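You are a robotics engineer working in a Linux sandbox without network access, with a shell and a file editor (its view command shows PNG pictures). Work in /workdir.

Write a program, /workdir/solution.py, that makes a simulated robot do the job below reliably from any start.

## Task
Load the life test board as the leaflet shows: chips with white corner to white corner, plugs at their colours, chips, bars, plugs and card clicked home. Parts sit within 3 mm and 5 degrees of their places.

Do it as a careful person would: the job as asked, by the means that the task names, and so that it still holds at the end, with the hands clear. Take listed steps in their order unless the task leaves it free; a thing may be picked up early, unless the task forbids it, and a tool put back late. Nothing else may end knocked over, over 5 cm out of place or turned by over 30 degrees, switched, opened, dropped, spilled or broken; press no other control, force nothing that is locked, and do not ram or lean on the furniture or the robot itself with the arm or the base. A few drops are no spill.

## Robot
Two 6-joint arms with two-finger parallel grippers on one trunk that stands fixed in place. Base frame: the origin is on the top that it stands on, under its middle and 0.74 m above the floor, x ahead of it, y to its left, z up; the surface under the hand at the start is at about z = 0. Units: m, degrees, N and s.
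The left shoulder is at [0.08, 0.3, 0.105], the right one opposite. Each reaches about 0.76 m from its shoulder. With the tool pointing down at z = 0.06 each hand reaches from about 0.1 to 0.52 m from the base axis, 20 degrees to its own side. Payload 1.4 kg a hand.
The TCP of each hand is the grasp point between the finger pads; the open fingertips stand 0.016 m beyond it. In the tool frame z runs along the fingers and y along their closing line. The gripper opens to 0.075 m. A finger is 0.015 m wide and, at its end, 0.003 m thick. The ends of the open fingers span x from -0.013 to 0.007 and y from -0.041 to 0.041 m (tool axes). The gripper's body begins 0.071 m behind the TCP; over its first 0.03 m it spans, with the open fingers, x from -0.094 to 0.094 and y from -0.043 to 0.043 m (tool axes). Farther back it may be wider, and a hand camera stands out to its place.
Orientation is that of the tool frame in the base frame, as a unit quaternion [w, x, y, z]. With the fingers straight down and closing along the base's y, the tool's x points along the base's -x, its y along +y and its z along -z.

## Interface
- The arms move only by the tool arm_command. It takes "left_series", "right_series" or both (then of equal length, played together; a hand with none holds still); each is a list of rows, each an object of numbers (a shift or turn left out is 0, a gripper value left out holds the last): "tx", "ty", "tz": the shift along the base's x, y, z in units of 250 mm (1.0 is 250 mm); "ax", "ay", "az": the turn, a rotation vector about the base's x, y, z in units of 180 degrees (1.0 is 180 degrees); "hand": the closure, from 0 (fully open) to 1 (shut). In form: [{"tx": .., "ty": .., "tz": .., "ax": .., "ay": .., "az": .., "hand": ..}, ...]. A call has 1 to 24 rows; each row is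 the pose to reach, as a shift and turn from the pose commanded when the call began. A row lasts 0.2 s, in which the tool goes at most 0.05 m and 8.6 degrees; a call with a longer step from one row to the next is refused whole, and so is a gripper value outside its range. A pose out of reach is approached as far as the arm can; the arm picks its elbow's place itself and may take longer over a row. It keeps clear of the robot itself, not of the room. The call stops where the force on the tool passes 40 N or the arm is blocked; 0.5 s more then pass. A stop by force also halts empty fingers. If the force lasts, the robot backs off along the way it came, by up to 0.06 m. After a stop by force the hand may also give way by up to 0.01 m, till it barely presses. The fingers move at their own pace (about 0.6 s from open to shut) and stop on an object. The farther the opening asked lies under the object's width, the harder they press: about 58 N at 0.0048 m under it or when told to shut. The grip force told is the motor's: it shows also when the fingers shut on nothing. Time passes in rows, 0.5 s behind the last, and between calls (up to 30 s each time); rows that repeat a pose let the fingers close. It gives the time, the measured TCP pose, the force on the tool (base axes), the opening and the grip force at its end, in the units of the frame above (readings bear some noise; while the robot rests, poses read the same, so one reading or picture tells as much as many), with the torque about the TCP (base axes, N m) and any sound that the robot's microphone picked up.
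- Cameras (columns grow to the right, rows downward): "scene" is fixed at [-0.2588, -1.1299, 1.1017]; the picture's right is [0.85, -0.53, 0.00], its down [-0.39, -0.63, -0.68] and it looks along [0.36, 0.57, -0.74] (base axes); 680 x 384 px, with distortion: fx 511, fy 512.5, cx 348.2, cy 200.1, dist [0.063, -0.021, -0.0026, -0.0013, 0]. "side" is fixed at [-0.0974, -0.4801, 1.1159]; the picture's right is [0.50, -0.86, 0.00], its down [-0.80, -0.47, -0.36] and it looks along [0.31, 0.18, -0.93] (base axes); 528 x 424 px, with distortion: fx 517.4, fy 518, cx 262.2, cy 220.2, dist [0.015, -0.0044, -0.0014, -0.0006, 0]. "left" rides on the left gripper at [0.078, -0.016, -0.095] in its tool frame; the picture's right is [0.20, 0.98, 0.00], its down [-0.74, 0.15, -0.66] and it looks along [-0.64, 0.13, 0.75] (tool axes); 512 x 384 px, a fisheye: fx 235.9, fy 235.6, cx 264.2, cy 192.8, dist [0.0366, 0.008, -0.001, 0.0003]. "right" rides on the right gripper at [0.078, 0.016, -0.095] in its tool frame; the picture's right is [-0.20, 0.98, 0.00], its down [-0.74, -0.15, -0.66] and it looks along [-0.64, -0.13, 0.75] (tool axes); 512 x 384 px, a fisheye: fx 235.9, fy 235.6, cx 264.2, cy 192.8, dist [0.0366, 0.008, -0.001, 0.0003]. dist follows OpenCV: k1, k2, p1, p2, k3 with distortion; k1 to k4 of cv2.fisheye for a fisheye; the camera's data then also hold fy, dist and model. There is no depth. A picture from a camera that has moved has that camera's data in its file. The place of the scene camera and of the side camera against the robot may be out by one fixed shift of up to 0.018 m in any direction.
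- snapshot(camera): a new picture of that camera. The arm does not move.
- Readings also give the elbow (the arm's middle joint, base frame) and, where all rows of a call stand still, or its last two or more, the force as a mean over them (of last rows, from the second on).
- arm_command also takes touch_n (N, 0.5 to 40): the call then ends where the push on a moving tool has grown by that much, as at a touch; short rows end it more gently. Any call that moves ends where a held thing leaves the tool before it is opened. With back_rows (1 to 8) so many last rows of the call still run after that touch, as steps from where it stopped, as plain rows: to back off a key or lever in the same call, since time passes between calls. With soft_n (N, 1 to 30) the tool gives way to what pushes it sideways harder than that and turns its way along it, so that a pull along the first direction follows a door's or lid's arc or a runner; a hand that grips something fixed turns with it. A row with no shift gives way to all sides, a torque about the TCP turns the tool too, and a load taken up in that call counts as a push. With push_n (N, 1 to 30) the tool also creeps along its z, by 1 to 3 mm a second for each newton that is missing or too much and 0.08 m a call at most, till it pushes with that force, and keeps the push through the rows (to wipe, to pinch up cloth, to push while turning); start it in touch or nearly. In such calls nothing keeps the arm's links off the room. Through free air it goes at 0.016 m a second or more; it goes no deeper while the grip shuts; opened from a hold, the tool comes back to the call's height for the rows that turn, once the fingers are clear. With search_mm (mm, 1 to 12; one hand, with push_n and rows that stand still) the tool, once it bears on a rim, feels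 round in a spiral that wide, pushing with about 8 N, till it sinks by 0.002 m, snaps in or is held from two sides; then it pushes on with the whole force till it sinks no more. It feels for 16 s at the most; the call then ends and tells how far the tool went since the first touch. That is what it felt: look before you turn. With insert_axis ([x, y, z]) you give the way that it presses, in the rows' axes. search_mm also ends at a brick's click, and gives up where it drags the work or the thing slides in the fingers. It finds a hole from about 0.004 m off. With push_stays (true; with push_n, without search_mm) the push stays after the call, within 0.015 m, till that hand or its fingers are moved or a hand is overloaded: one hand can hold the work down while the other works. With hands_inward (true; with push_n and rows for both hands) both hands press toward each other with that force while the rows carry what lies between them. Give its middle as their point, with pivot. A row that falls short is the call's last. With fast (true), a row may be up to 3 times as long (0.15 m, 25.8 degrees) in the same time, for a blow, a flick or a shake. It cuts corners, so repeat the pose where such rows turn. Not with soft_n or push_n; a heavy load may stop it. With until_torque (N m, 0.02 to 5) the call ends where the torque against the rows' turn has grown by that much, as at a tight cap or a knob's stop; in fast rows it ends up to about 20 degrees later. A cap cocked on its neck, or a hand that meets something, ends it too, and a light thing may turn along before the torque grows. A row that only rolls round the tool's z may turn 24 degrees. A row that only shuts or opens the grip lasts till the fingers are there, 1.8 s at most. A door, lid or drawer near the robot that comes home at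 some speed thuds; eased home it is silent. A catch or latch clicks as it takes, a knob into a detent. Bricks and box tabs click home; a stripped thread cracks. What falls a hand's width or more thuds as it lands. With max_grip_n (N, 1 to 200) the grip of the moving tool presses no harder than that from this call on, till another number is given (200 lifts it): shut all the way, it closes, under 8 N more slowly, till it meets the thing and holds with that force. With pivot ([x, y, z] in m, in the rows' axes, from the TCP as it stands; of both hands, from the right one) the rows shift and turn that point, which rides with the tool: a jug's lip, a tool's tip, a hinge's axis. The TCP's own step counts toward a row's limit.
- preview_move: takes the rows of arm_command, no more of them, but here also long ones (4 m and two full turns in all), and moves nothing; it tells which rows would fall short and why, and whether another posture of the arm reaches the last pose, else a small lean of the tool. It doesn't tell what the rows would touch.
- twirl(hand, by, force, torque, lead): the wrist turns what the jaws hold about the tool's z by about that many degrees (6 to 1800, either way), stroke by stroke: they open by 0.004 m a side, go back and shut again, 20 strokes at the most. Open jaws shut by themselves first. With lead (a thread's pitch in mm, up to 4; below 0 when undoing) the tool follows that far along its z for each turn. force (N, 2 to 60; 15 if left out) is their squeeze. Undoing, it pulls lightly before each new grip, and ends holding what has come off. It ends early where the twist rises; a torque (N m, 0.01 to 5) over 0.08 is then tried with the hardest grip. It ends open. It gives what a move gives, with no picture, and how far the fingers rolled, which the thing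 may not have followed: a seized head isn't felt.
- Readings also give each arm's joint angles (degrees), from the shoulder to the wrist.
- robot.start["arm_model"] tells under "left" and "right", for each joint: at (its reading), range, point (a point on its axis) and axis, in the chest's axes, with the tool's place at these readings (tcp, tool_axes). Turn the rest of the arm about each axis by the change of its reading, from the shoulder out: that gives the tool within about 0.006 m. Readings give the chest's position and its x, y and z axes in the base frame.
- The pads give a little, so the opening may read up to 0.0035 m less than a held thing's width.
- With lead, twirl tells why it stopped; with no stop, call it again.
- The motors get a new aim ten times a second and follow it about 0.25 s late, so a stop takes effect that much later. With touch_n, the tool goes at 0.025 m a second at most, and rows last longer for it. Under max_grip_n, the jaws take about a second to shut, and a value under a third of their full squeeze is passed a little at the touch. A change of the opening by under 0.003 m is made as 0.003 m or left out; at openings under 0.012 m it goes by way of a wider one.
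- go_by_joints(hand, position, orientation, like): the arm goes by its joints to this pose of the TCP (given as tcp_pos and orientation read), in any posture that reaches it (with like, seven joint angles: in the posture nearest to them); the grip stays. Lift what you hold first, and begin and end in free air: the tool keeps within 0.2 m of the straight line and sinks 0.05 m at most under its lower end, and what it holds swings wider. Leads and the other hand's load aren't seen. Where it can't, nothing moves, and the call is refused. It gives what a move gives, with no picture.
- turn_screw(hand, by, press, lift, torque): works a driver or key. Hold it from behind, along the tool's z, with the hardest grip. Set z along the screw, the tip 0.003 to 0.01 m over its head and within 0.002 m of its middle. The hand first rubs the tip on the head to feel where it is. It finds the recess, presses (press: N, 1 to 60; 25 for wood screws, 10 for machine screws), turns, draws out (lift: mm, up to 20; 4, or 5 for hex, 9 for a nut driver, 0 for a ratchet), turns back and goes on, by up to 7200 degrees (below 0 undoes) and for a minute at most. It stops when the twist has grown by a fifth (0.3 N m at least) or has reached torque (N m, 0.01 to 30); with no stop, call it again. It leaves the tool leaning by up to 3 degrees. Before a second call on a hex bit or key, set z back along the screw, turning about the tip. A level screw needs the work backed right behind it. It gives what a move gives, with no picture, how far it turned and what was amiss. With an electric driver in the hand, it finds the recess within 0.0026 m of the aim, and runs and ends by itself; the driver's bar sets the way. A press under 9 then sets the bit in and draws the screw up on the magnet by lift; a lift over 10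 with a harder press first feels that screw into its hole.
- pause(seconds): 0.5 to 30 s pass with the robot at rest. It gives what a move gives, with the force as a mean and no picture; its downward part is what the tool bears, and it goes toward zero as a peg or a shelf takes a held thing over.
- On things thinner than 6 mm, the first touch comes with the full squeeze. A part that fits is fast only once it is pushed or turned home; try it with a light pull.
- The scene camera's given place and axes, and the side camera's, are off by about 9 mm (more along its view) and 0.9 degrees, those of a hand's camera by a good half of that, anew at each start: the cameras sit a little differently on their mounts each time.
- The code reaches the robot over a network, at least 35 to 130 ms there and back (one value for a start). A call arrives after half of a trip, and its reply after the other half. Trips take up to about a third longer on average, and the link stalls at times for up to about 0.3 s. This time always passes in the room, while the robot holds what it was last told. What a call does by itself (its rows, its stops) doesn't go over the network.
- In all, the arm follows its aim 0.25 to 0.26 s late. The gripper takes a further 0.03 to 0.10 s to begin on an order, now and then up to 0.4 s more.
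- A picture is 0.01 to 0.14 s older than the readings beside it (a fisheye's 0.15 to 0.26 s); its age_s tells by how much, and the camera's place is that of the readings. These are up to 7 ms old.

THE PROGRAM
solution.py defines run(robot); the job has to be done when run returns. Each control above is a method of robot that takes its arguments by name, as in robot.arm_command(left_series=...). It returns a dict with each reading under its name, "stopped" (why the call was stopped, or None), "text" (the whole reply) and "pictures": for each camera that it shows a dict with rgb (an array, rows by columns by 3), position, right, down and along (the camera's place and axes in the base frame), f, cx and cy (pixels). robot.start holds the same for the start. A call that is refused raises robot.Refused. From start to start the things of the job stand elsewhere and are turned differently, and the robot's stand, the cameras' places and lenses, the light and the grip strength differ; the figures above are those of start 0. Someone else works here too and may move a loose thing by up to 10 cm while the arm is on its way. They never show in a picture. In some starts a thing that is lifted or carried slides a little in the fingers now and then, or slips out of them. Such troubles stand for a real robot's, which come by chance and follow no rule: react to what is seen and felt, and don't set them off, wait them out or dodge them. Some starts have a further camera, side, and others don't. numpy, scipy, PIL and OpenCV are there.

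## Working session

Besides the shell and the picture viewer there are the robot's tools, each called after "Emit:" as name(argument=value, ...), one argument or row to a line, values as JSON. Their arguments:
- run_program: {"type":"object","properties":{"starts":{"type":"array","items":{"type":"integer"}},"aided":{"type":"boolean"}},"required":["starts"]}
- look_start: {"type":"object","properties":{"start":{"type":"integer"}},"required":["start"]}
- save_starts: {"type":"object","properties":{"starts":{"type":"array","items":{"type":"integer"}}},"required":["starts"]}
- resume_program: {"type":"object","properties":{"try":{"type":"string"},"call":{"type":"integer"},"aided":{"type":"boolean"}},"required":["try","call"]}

Start 0 reads:
t: 0.0
left_tcp_pos: [0.3985, 0.2936, 0.1045]
left_orientation: [-0.003, 0.001, 1.0, -0.006]
left_wrist_force: [0.2, 0.4, -0.1]
left_ft_torque: [0.02, 0.07, 0.03]
left_width: 0.075
left_finger_force: 0.1
left_joint angles: [0.6, 25.0, 0.0, 78.8, 76.5, 89.3, 0.5]
left_elbow: [0.191, 0.299, 0.3441]
right_tcp_pos: [0.3941, -0.2951, 0.1249]
right_orientation: [-0.018, 0.001, 1.0, 0.004]
right_wrist_force: [-0.3, 0.5, -0.3]
right_ft_torque: [-0.01, 0.02, -0.01]
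right_width: 0.075
right_finger_force: 0.0
right_joint angles: [0.5, 25.9, 0.0, 73.1, 83.1, 89.5, 0.6]
right_elbow: [0.1949, -0.299, 0.3419]
chest position: [-0.0, -0.0, 0.105]
chest axes: [[1.0, 0.0, 0.0], [0.0, 1.0, 0.0], [0.0, 0.0, 1.0]]
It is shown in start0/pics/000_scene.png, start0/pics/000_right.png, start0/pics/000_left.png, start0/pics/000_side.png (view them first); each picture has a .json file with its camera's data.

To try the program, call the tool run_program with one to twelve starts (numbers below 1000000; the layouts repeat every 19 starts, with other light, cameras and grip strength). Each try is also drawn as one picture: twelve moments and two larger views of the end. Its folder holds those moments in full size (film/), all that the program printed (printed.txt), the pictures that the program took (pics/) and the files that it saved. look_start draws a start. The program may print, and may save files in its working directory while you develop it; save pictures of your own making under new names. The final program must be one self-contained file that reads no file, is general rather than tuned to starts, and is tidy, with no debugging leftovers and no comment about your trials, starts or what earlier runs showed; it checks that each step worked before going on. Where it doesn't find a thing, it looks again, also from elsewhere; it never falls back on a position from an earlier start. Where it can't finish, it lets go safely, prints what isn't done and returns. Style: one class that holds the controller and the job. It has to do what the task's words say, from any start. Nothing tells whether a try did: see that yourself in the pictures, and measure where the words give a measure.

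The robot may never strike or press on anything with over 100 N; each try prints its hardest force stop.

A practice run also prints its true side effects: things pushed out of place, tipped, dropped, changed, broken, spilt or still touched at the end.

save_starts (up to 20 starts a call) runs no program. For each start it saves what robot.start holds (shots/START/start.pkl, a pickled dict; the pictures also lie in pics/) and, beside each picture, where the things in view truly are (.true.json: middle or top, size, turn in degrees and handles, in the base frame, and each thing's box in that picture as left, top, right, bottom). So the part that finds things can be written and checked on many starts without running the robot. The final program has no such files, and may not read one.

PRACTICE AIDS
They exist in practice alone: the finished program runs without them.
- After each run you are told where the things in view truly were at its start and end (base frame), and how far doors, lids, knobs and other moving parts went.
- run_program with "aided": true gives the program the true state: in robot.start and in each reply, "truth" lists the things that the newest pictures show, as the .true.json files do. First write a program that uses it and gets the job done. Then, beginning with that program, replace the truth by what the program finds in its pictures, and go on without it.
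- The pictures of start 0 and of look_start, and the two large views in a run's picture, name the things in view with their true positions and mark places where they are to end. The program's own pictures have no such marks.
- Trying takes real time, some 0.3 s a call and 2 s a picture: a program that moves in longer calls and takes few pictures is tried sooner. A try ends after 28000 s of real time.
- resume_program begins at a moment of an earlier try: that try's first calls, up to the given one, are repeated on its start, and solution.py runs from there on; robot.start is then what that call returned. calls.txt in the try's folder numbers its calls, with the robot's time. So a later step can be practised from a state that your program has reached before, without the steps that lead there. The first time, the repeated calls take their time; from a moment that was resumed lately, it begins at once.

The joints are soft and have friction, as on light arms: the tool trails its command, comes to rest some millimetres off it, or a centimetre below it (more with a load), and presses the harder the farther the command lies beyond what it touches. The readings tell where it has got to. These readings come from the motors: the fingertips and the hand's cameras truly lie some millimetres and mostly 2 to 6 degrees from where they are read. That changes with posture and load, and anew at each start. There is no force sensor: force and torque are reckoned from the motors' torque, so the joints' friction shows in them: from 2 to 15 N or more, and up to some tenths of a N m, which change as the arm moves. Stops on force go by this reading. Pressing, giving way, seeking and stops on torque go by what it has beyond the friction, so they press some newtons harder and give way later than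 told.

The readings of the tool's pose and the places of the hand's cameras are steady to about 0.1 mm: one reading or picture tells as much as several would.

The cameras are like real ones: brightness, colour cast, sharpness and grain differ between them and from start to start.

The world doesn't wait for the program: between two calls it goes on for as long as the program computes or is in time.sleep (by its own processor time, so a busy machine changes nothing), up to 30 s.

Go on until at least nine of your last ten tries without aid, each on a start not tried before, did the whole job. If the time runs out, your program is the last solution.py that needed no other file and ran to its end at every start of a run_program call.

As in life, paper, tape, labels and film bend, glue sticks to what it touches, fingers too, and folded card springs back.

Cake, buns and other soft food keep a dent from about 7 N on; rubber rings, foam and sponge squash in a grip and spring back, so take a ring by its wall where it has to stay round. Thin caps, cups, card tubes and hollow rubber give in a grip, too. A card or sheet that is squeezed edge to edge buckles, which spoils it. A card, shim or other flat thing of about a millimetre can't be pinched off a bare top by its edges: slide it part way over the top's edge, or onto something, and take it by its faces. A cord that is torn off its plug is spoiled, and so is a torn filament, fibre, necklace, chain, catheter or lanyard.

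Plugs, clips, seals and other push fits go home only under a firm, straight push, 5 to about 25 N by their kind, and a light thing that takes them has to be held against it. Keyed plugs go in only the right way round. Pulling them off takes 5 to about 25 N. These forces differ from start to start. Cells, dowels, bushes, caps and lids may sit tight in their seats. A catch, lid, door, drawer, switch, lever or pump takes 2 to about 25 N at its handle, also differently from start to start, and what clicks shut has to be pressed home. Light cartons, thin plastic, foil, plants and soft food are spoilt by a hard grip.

```bash
cd /workdir; ls -laR . | head -50; cat start0/pics/*.json; nproc; free -g; python3 -V; pip list 2>/dev/null
```

```text
.:
total 16
drwxr-xr-x  4 agent agent 4096 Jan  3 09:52 .
drwxr-xr-x 22 root  root  4096 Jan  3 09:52 ..
drwxr-xr-x  2 agent agent 4096 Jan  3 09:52 pics
drwxr-xr-x  3 agent agent 4096 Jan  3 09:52 start0

./pics:
total 8
drwxr-xr-x 2 agent agent 4096 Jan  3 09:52 .
drwxr-xr-x 4 agent agent 4096 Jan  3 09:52 ..

./start0:
total 12
drwxr-xr-x 3 agent agent 4096 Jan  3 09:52 .
drwxr-xr-x 4 agent agent 4096 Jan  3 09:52 ..
drwxr-xr-x 2 agent agent 4096 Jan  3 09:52 pics

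./start0/pics:
total 1244
drwxr-xr-x 2 agent agent   4096 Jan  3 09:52 .
drwxr-xr-x 3 agent agent   4096 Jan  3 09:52 ..
-rw-r--r-- 1 agent agent    271 Jan  1  1970 000_left.json
-rw-r--r-- 1 agent agent 230542 Jan  1  1970 000_left.png
-rw-r--r-- 1 agent agent    273 Jan  1  1970 000_right.json
-rw-r--r-- 1 agent agent 308292 Jan  1  1970 000_right.png
-rw-r--r-- 1 agent agent    277 Jan  1  1970 000_scene.json
-rw-r--r-- 1 agent agent 367493 Jan  1  1970 000_scene.png
-rw-r--r-- 1 agent agent    277 Jan  1  1970 000_side.json
-rw-r--r-- 1 agent agent 335685 Jan  1  1970 000_side.png
{"position": [0.3208, 0.2784, 0.2001], "right": [-0.2025, 0.9792, -0.0114], "down": [0.7421, 0.161, 0.6506], "along": [0.6389, 0.1233, -0.7594], "f": 235.9, "cx": 264.2, "cy": 192.8, "fy": 235.6, "dist": [0.0366, 0.008, -0.001, 0.0003], "model": "fisheye", "age_s": 0.21}{"position": [0.3209, -0.2785, 0.2226], "right": [0.203, 0.9792, 0.0007], "down": [0.7624, -0.1585, 0.6273], "along": [0.6144, -0.1269, -0.7788], "f": 235.9, "cx": 264.2, "cy": 192.8, "fy": 235.6, "dist": [0.0366, 0.008, -0.001, 0.0003], "model": "fisheye", "age_s": 0.205}{"position": [-0.2588, -1.1299, 1.1017], "right": [0.8491, -0.5282, 0.0], "down": [-0.3897, -0.6265, -0.675], "along": [0.3566, 0.5732, -0.7378], "f": 511.0, "cx": 348.2, "cy": 200.1, "fy": 512.5, "dist": [0.063, -0.021, -0.0026, -0.0013, 0], "model": "radial", "age_s": 0.092}{"position": [-0.0974, -0.4801, 1.1159], "right": [0.5044, -0.8635, 0.0], "down": [-0.8042, -0.4698, -0.364], "along": [0.3143, 0.1836, -0.9314], "f": 517.4, "cx": 262.2, "cy": 220.2, "fy": 518.0, "dist": [0.015, -0.0044, -0.0014, -0.0006, 0], "model": "radial", "age_s": 0.06}2
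               total        used        free      shared  buff/cache   available
Mem:               3           0           3           0           0           3
Swap:              0           0           0
Python 3.13.15
```

View /workdir/start0/pics/000_scene.png

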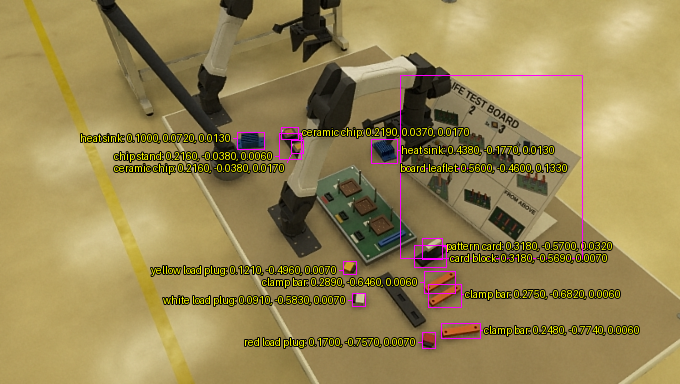

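View /workdir/start0/pics/000_side.png

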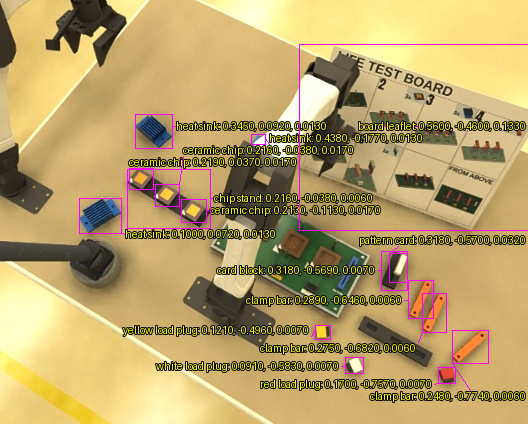

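View /workdir/start0/pics/000_left.png

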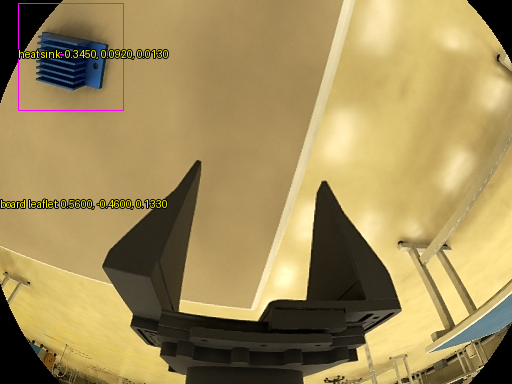

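View /workdir/start0/pics/000_right.png

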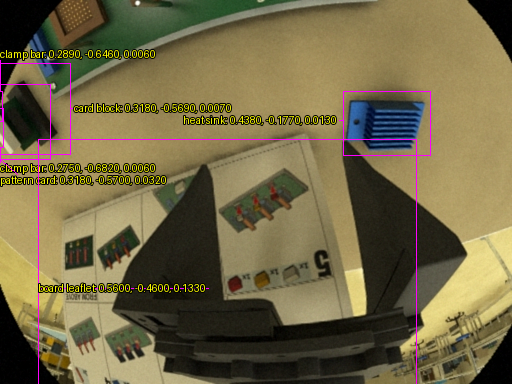

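Emit:
save_starts(
  starts=[0,1,2,3,4,5,6,7,8,9,10,11,12,13,14,15,16,17,18],
)

```text
shots/0: start.pkl, pics/000_scene.true.json, pics/000_right.true.json, pics/000_left.true.json, pics/000_side.true.json
shots/1: start.pkl, pics/000_scene.true.json, pics/000_right.true.json, pics/000_left.true.json, pics/000_side.true.json
shots/2: start.pkl, pics/000_scene.true.json, pics/000_right.true.json, pics/000_left.true.json, pics/000_side.true.json
shots/3: start.pkl, pics/000_scene.true.json, pics/000_right.true.json, pics/000_left.true.json, pics/000_side.true.json
shots/4: start.pkl, pics/000_scene.true.json, pics/000_right.true.json, pics/000_left.true.json, pics/000_side.true.json
shots/5: start.pkl, pics/000_scene.true.json, pics/000_right.true.json, pics/000_left.true.json, pics/000_side.true.json
shots/6: start.pkl, pics/000_scene.true.json, pics/000_right.true.json, pics/000_left.true.json, pics/000_side.true.json
shots/7: start.pkl, pics/000_scene.true.json, pics/000_right.true.json, pics/000_left.true.json, pics/000_side.true.json
shots/8: start.pkl, pics/000_scene.true.json, pics/000_right.true.json, pics/000_left.true.json, pics/000_side.true.json
shots/9: start.pkl, pics/000_scene.true.json, pics/000_right.true.json, pics/000_left.true.json, pics/000_side.true.json
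shots/10: start.pkl, pics/000_scene.true.json, pics/000_right.true.json, pics/000_left.true.json, pics/000_side.true.json
shots/11: start.pkl, pics/000_scene.true.json, pics/000_right.true.json, pics/000_left.true.json, pics/000_side.true.json
shots/12: start.pkl, pics/000_scene.true.json, pics/000_right.true.json, pics/000_left.true.json, pics/000_side.true.json
shots/13: start.pkl, pics/000_scene.true.json, pics/000_right.true.json, pics/000_left.true.json, pics/000_side.true.json
shots/14: start.pkl, pics/000_scene.true.json, pics/000_right.true.json, pics/000_left.true.json, pics/000_side.true.json
shots/15: start.pkl, pics/000_scene.true.json, pics/000_right.true.json, pics/000_left.true.json, pics/000_side.true.json
shots/16: start.pkl, pics/000_scene.true.json, pics/000_right.true.json, pics/000_left.true.json, pics/000_side.true.json
shots/17: start.pkl, pics/000_scene.true.json, pics/000_right.true.json, pics/000_left.true.json, pics/000_side.true.json
shots/18: start.pkl, pics/000_scene.true.json, pics/000_right.true.json, pics/000_left.true.json, pics/000_side.true.json
```

```bash
cd /workdir; ls -R shots | head -40; python3 -c "
import numpy, scipy, cv2, PIL; print(numpy.__version__, scipy.__version__, cv2.__version__, PIL.__version__)"; python3 -c "help('modules')" 2>/dev/null | head -100; which gcc g++ cc clang
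```

```text
shots:
0
1
10
11
12
13
14
15
16
17
18
2
3
4
5
6
7
8
9

shots/0:
pics
start.pkl

shots/0/pics:
000_left.json
000_left.png
000_left.true.json
000_right.json
000_right.png
000_right.true.json
000_scene.json
000_scene.png
000_scene.true.json
000_side.json
000_side.png
000_side.true.json

shots/1:
2.3.5 1.16.1 4.12.0 12.3.0

Please wait a moment while I gather a list of all available modules...

OpenGL              _stat               fcntl               readline
PIL                 _statistics         filecmp             reprlib
__future__          _string             fileinput           resource
__hello__           _strptime           fnmatch             rlcompleter
__phello__          _struct             fractions           robot_link
_abc                _suggestions        fsspec              runpy
_aix_support        _symtable           ftplib              sched
_android_support    _sysconfig          functools           scipy
_apple_support      _sysconfigdata__linux_x86_64-linux-gnu gc                  secrets
_ast                _testbuffer         genericpath         select
_asyncio            _testcapi           getopt              selectors
_bisect             _testclinic         getpass             shelve
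_blake2             _testclinic_limited gettext             shlex
_bz2                _testexternalinspection glfw                shutil
_codecs             _testimportmultiple glob                signal
_codecs_cn          _testinternalcapi   graphlib            site
_codecs_hk          _testlimitedcapi    grp                 smtplib
_codecs_iso2022     _testmultiphase     gzip                socket
_codecs_jp          _testsinglephase    hashlib             socketserver
_codecs_kr          _thread             heapq               sqlite3
_codecs_tw          _threading_local    hmac                sre_compile
_collections        _tokenize           html                sre_constants
_collections_abc    _tracemalloc        http                sre_parse
_colorize           _typing             idlelib             ssl
_compat_pickle      _uuid               imaplib             stat
_compression        _warnings           importlib           statistics
_contextvars        _weakref            importlib_resources string
_csv                _weakrefset         inspect             stringprep
_ctypes             _xxtestfuzz         io                  struct
_ctypes_test        _zoneinfo           ipaddress           subprocess
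_curses             abc                 itertools           symtable
_curses_panel       absl                json                sys
_datetime           antigravity         keyword             sysconfig
_dbm                argparse            linecache           syslog
_decimal            array               locale              tabnanny
_elementtree        ast                 logging             tarfile
_functools          asyncio             lzma                tempfile
_gdbm               atexit              mailbox             termios
_hashlib            base64              marshal             test
_heapq              bdb                 math                textwrap
_imp                binascii            mimetypes           this
_interpchannels     bisect              mmap                threading
_interpqueues       builtins            modulefinder        time
_interpreters       bz2                 mujoco              timeit
_io                 cProfile            multiprocessing     tkinter
_ios_support        calendar            netrc               token
_json               cmath               ntpath              tokenize
_locale             cmd                 nturl2path          tomllib
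_lsprof             code                numbers             trace
_lzma               codecs              numpy               traceback
_markupbase         codeop              opcode              tracemalloc
_md5                collections         operator            tty
_multibytecodec     colorsys            optparse            turtle
_multiprocessing    compileall          os                  turtledemo
_opcode             concurrent          pathlib             types
_opcode_metadata    configparser        pdb                 typing
_operator           contextlib          pickle              typing_extensions
_osx_support        contextvars         pickletools         unicodedata
_pickle             copy                pkgutil             unittest
_posixshmem         copyreg             platform            urllib
_posixsubprocess    csv                 plistlib            uuid
_py_abc             ctypes              poplib              venv
_pydatetime         curses              posix               warnings
_pydecimal          cv2                 posixpath           wave
_pyio               dataclasses         pprint              weakref
_pylong             datetime            profile             webbrowser
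_pyrepl             dbm                 pstats              wsgiref
_queue              decimal             pty                 xml
_random             difflib             pwd                 xmlrpc
_sha1               dis                 py_compile          xxlimited
_sha2               doctest             pyclbr              xxlimited_35
_sha3               email               pydoc               xxsubtype
_signal             encodings           pydoc_data          zipapp
_sitebuiltins       ensurepip           pyexpat             zipfile
_socket             enum                queue               zipimport
_sqlite3            errno               quopri              zipp
_sre                etils               random              zlib
_ssl                faulthandler        re                  zoneinfo

Enter any module name to get more help.  Or, type "modules spam" to search
for modules whose name or summary contain the string "spam".
which: no gcc in (/usr/local/sbin:/usr/local/bin:/usr/sbin:/usr/bin:/sbin:/bin)
which: no g++ in (/usr/local/sbin:/usr/local/bin:/usr/sbin:/usr/bin:/sbin:/bin)
which: no cc in (/usr/local/sbin:/usr/local/bin:/usr/sbin:/usr/bin:/sbin:/bin)
which: no clang in (/usr/local/sbin:/usr/local/bin:/usr/sbin:/usr/bin:/sbin:/bin)
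```

```bash
cd /workdir; cat shots/0/pics/000_scene.true.json; echo; echo; cat shots/0/pics/000_side.true.json; echo; python3 -c "
import pickle
s=pickle.load(open('shots/0/start.pkl','rb'))
for k,v in s.items():
    if k=='pictures':
        for c,p in v.items(): print(c,{a:(b if a!='rgb' else b.shape) for a,b in p.items()})
    else: print(k,repr(v))
"
```

```text
{"time_s": 0.0, "things": [{"name": "heat sink", "centre": [0.345, 0.092, 0.013], "size": [0.044, 0.086, 0.026], "yaw": -12.0, "tilt": 0, "foot_top_z": [0.0, 0.026]}, {"name": "heat sink", "centre": [0.1, 0.072, 0.013], "size": [0.044, 0.086, 0.026], "yaw": 66.0, "tilt": 0, "foot_top_z": [0.0, 0.026], "box": [237, 132, 264, 149]}, {"name": "heat sink", "centre": [0.438, -0.177, 0.013], "size": [0.044, 0.086, 0.026], "yaw": 173.0, "tilt": 0, "foot_top_z": [0.0, 0.026], "box": [371, 139, 397, 163]}, {"name": "ceramic chip", "centre": [0.219, 0.037, 0.017], "size": [0.04, 0.04, 0.009], "yaw": -92.0, "tilt": 0, "foot_top_z": [0.012, 0.021], "box": [281, 127, 298, 139]}, {"name": "clamp bar", "centre": [0.289, -0.646, 0.006], "size": [0.016, 0.086, 0.011], "yaw": -89.0, "tilt": 0, "foot_top_z": [0.0, 0.011], "box": [424, 271, 455, 293]}, {"name": "red load plug", "centre": [0.17, -0.757, 0.007], "size": [0.026, 0.014, 0.028], "yaw": 131.0, "tilt": 90, "foot_top_z": [0.0, 0.014], "box": [422, 332, 435, 348]}, {"name": "ceramic chip", "centre": [0.216, -0.038, 0.017], "size": [0.04, 0.04, 0.009], "yaw": -92.0, "tilt": 0, "foot_top_z": [0.012, 0.021], "box": [291, 140, 303, 153]}, {"name": "clamp bar", "centre": [0.275, -0.682, 0.006], "size": [0.016, 0.086, 0.011], "yaw": -90.0, "tilt": 0, "foot_top_z": [0.0, 0.011], "box": [428, 284, 461, 307]}, {"name": "yellow load plug", "centre": [0.121, -0.496, 0.007], "size":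 [0.026, 0.014, 0.028], "yaw": -147.0, "tilt": 90, "foot_top_z": [0.0, 0.014], "box": [343, 261, 356, 274]}, {"name": "ceramic chip", "centre": [0.213, -0.113, 0.017], "size": [0.04, 0.04, 0.009], "yaw": -92.0, "tilt": 0, "foot_top_z": [0.012, 0.021]}, {"name": "clamp bar", "centre": [0.248, -0.774, 0.006], "size": [0.016, 0.086, 0.011], "yaw": -112.0, "tilt": 0, "foot_top_z": [0.0, 0.011], "box": [441, 323, 480, 338]}, {"name": "white load plug", "centre": [0.091, -0.583, 0.007], "size": [0.026, 0.014, 0.028], "yaw": 52.0, "tilt": 90, "foot_top_z": [0.0, 0.014], "box": [352, 293, 365, 306]}, {"name": "pattern card", "centre": [0.318, -0.57, 0.032], "size": [0.012, 0.06, 0.056], "yaw": -85.0, "tilt": 3, "foot_top_z": [0.004, 0.06], "box": [422, 238, 442, 259]}, {"name": "board leaflet", "centre": [0.56, -0.46, 0.133], "size": [0.42, 0.193, 0.265], "yaw": -82.0, "tilt": 0, "foot_top_z": [0.0, 0.265], "box": [400, 75, 582, 258]}, {"name": "card block", "centre": [0.318, -0.569, 0.007], "size": [0.03, 0.08, 0.014], "yaw": -85.0, "tilt": 0, "foot_top_z": [0.0, 0.014], "box": [414, 245, 446, 267]}, {"name": "chip stand", "centre": [0.216, -0.038, 0.006], "size": [0.21, 0.044, 0.012], "yaw": -92.0, "tilt": 0, "foot_top_z": [0.0, 0.012], "box": [279, 133, 301, 159]}]}

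{"time_s": 0.0, "things": [{"name": "heat sink", "centre": [0.345, 0.092, 0.013], "size": [0.044, 0.086, 0.026], "yaw": -12.0, "tilt": 0, "foot_top_z": [0.0, 0.026], "box": [135, 114, 172, 148]}, {"name": "heat sink", "centre": [0.1, 0.072, 0.013], "size": [0.044, 0.086, 0.026], "yaw": 66.0, "tilt": 0, "foot_top_z": [0.0, 0.026], "box": [79, 198, 121, 233]}, {"name": "heat sink", "centre": [0.438, -0.177, 0.013], "size": [0.044, 0.086, 0.026], "yaw": 173.0, "tilt": 0, "foot_top_z": [0.0, 0.026], "box": [251, 134, 265, 144]}, {"name": "ceramic chip", "centre": [0.219, 0.037, 0.017], "size": [0.04, 0.04, 0.009], "yaw": -92.0, "tilt": 0, "foot_top_z": [0.012, 0.021], "box": [129, 168, 153, 189]}, {"name": "clamp bar", "centre": [0.289, -0.646, 0.006], "size": [0.016, 0.086, 0.011], "yaw": -89.0, "tilt": 0, "foot_top_z": [0.0, 0.011], "box": [408, 280, 433, 318]}, {"name": "red load plug", "centre": [0.17, -0.757, 0.007], "size": [0.026, 0.014, 0.028], "yaw": 131.0, "tilt": 90, "foot_top_z": [0.0, 0.014], "box": [438, 367, 455, 383]}, {"name": "ceramic chip", "centre": [0.216, -0.038, 0.017], "size": [0.04, 0.04, 0.009], "yaw": -92.0, "tilt": 0, "foot_top_z": [0.012, 0.021], "box": [155, 184, 179, 206]}, {"name": "clamp bar", "centre": [0.275, -0.682, 0.006], "size": [0.016, 0.086, 0.011], "yaw": -90.0, "tilt": 0, "foot_top_z": [0.0, 0.011], "box": [422, 293, 446, 332]}, {"name": "yellow load plug", "centre": [0.121, -0.496, 0.007], "size": [0.026, 0.014, 0.028], "yaw": -147.0, "tilt": 90, "foot_top_z": [0.0, 0.014], "box": [315, 325, 330, 339]}, {"name": "ceramic chip", "centre": [0.213, -0.113, 0.017], "size": [0.04, 0.04, 0.009], "yaw": -92.0, "tilt": 0, "foot_top_z": [0.012, 0.021], "box": [181, 199, 206, 222]}, {"name": "clamp bar", "centre": [0.248, -0.774, 0.006], "size":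 [0.016, 0.086, 0.011], "yaw": -112.0, "tilt": 0, "foot_top_z": [0.0, 0.011], "box": [452, 330, 488, 363]}, {"name": "white load plug", "centre": [0.091, -0.583, 0.007], "size": [0.026, 0.014, 0.028], "yaw": 52.0, "tilt": 90, "foot_top_z": [0.0, 0.014], "box": [345, 357, 363, 373]}, {"name": "pattern card", "centre": [0.318, -0.57, 0.032], "size": [0.012, 0.06, 0.056], "yaw": -85.0, "tilt": 3, "foot_top_z": [0.004, 0.06], "box": [389, 253, 407, 282]}, {"name": "board leaflet", "centre": [0.56, -0.46, 0.133], "size": [0.42, 0.193, 0.265], "yaw": -82.0, "tilt": 0, "foot_top_z": [0.0, 0.265], "box": [299, 44, 536, 230]}, {"name": "card block", "centre": [0.318, -0.569, 0.007], "size": [0.03, 0.08, 0.014], "yaw": -85.0, "tilt": 0, "foot_top_z": [0.0, 0.014], "box": [381, 251, 407, 290]}, {"name": "chip stand", "centre": [0.216, -0.038, 0.006], "size": [0.21, 0.044, 0.012], "yaw": -92.0, "tilt": 0, "foot_top_z": [0.0, 0.012], "box": [127, 169, 210, 228]}]}
stopped None
text 't: 0.0\nleft_tcp_pos: [0.3985, 0.2936, 0.1045]\nleft_orientation: [-0.003, 0.001, 1.0, -0.006]\nleft_wrist_force: [0.2, 0.4, -0.1]\nleft_ft_torque: [0.02, 0.07, 0.03]\nleft_width: 0.075\nleft_finger_force: 0.1\nleft_joint angles: [0.6, 25.0, 0.0, 78.8, 76.5, 89.3, 0.5]\nleft_elbow: [0.191, 0.299, 0.3441]\nright_tcp_pos: [0.3941, -0.2951, 0.1249]\nright_orientation: [-0.018, 0.001, 1.0, 0.004]\nright_wrist_force: [-0.3, 0.5, -0.3]\nright_ft_torque: [-0.01, 0.02, -0.01]\nright_width: 0.075\nright_finger_force: 0.0\nright_joint angles: [0.5, 25.9, 0.0, 73.1, 83.1, 89.5, 0.6]\nright_elbow: [0.1949, -0.299, 0.3419]\nchest position: [-0.0, -0.0, 0.105]\nchest axes: [[1.0, 0.0, 0.0], [0.0, 1.0, 0.0], [0.0, 0.0, 1.0]]'
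t 0.0
left_tcp_pos [0.3985, 0.2936, 0.1045]
left_orientation [-0.003, 0.001, 1.0, -0.006]
left_wrist_force [0.2, 0.4, -0.1]
left_ft_torque [0.02, 0.07, 0.03]
left_width 0.075
left_finger_force 0.1
left_joint angles [0.6, 25.0, 0.0, 78.8, 76.5, 89.3, 0.5]
left_elbow [0.191, 0.299, 0.3441]
right_tcp_pos [0.3941, -0.2951, 0.1249]
right_orientation [-0.018, 0.001, 1.0, 0.004]
right_wrist_force [-0.3, 0.5, -0.3]
right_ft_torque [-0.01, 0.02, -0.01]
right_width 0.075
right_finger_force 0.0
right_joint angles [0.5, 25.9, 0.0, 73.1, 83.1, 89.5, 0.6]
right_elbow [0.1949, -0.299, 0.3419]
chest position [-0.0, -0.0, 0.105]
chest axes [[1.0, 0.0, 0.0], [0.0, 1.0, 0.0], [0.0, 0.0, 1.0]]
scene {'position': array([-0.2588, -1.1299,  1.1017]), 'right': array([ 0.8491, -0.5282,  0.    ]), 'down': array([-0.3897, -0.6265, -0.675 ]), 'along': array([ 0.3566,  0.5732, -0.7378]), 'f': 511.0, 'cx': 348.2, 'cy': 200.1, 'fy': 512.5, 'dist': array([ 0.063 , -0.021 , -0.0026, -0.0013,  0.    ]), 'model': 'radial', 'age_s': 0.092, 'rgb': (384, 680, 3)}
right {'position': array([ 0.3209, -0.2785,  0.2226]), 'right': array([2.030e-01, 9.792e-01, 7.000e-04]), 'down': array([ 0.7624, -0.1585,  0.6273]), 'along': array([ 0.6144, -0.1269, -0.7788]), 'f': 235.9, 'cx': 264.2, 'cy': 192.8, 'fy': 235.6, 'dist': array([ 0.0366,  0.008 , -0.001 ,  0.0003]), 'model': 'fisheye', 'age_s': 0.205, 'rgb': (384, 512, 3)}
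left {'position': array([0.3208, 0.2784, 0.2001]), 'right': array([-0.2025,  0.9792, -0.0114]), 'down': array([0.7421, 0.161 , 0.6506]), 'along': array([ 0.6389,  0.1233, -0.7594]), 'f': 235.9, 'cx': 264.2, 'cy': 192.8, 'fy': 235.6, 'dist': array([ 0.0366,  0.008 , -0.001 ,  0.0003]), 'model': 'fisheye', 'age_s': 0.21, 'rgb': (384, 512, 3)}
side {'position': array([-0.0974, -0.4801,  1.1159]), 'right': array([ 0.5044, -0.8635,  0.    ]), 'down': array([-0.8042, -0.4698, -0.364 ]), 'along': array([ 0.3143,  0.1836, -0.9314]), 'f': 517.4, 'cx': 262.2, 'cy': 220.2, 'fy': 518.0, 'dist': array([ 0.015 , -0.0044, -0.0014, -0.0006,  0.    ]), 'model': 'radial', 'age_s': 0.06, 'rgb': (424, 528, 3)}
arm_model {'left': {'at': [0.63, 24.95, 0.0, 78.77, 76.54, 89.27, 0.52], 'range': [[-148.0, 173.0], [-88.0, 118.0], [0.0, 0.0], [2.0, 175.0], [-88.0, 88.0], [2.0, 178.0], [-118.0, 118.0]], 'point': [[0.06, 0.3, -0.0409], [0.08, 0.2998, 0.0], [0.08, 0.2998, 0.0], [0.1914, 0.2985, 0.2394], [0.4436, 0.2957, 0.2395], [0.4827, 0.2953, 0.1653], [0.4431, 0.2953, 0.1302]], 'axis': [[0.0, 0.0, -1.0], [0.011, 0.9999, 0.0], [0.0, 0.0, 0.0], [0.011, 0.9999, 0.0], [0.011, 0.9999, 0.0], [0.9999, -0.011, -0.0047], [0.0049, 0.0128, 0.9999]], 'slides': [False, False, False, False, False, False, False], 'tcp': [0.3984, 0.2937, -0.0005], 'tool_axes': [[-1.0, 0.002, 0.0048], [0.002, 0.9999, -0.0128], [-0.0049, -0.0128, -0.9999]]}, 'right': {'at': [0.51, 25.92, 0.0, 73.08, 83.08, 89.49, 0.6], 'range': [[-148.0, 173.0], [-88.0, 118.0], [0.0, 0.0], [2.0, 175.0], [-88.0, 88.0], [2.0, 178.0], [-118.0, 118.0]], 'point': [[0.06, -0.3, -0.0409], [0.08, -0.2998, 0.0], [0.08, -0.2998, 0.0], [0.1954, -0.2988, 0.2375], [0.4467, -0.2965, 0.2584], [0.4835, -0.2962, 0.1831], [0.4428, -0.2963, 0.1492]], 'axis': [[0.0, 0.0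, 1.0], [-0.0089, 1.0, 0.0], [0.0, 0.0, 0.0], [-0.0089, 1.0, 0.0], [-0.0089, 1.0, 0.0], [-0.9993, -0.0089, 0.0363], [-0.0363, 0.0085, -0.9993]], 'slides': [False, False, False, False, False, False, False], 'tcp': [0.394, -0.2951, 0.0199], 'tool_axes': [[-0.9993, 0.0015, 0.0364], [0.0018, 1.0, 0.0084], [-0.0363, 0.0085, -0.9993]]}}
```

```bash
cd /workdir; mkdir -p tmp; cat > mont.py <<'E'
import sys, numpy as np, cv2
def mont(files, cols, out, scale=1.0):
    ims=[cv2.imread(f) if isinstance(f,str) else f for f in files]
    ims=[cv2.resize(i,None,fx=scale,fy=scale,interpolation=cv2.INTER_CUBIC if scale>1 else cv2.INTER_AREA) for i in ims]
    h=max(i.shape[0] for i in ims); w=max(i.shape[1] for i in ims)
    rows=(len(ims)+cols-1)//cols
    M=np.zeros((rows*h,cols*w,3),np.uint8)
    for k,i in enumerate(ims):
        M[(k//cols)*h:(k//cols)*h+i.shape[0],(k%cols)*w:(k%cols)*w+i.shape[1]]=i
    cv2.imwrite(out,M)
if __name__=='__main__':
    mont(sys.argv[4:],int(sys.argv[2]),sys.argv[1],float(sys.argv[3]))
E
python3 mont.py tmp/a.png 3 1 shots/{0,1,2,3,4,5,6,7,8}/pics/000_scene.png
python3 mont.py tmp/b.png 3 1 shots/{9,10,11,12,13,14,15,16,17,18}/pics/000_scene.png
python3 mont.py tmp/c.png 4 1 shots/{0,1,2,3,4,5,6,7,8,9,10,11}/pics/000_side.png
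```

```text
(no output)
```

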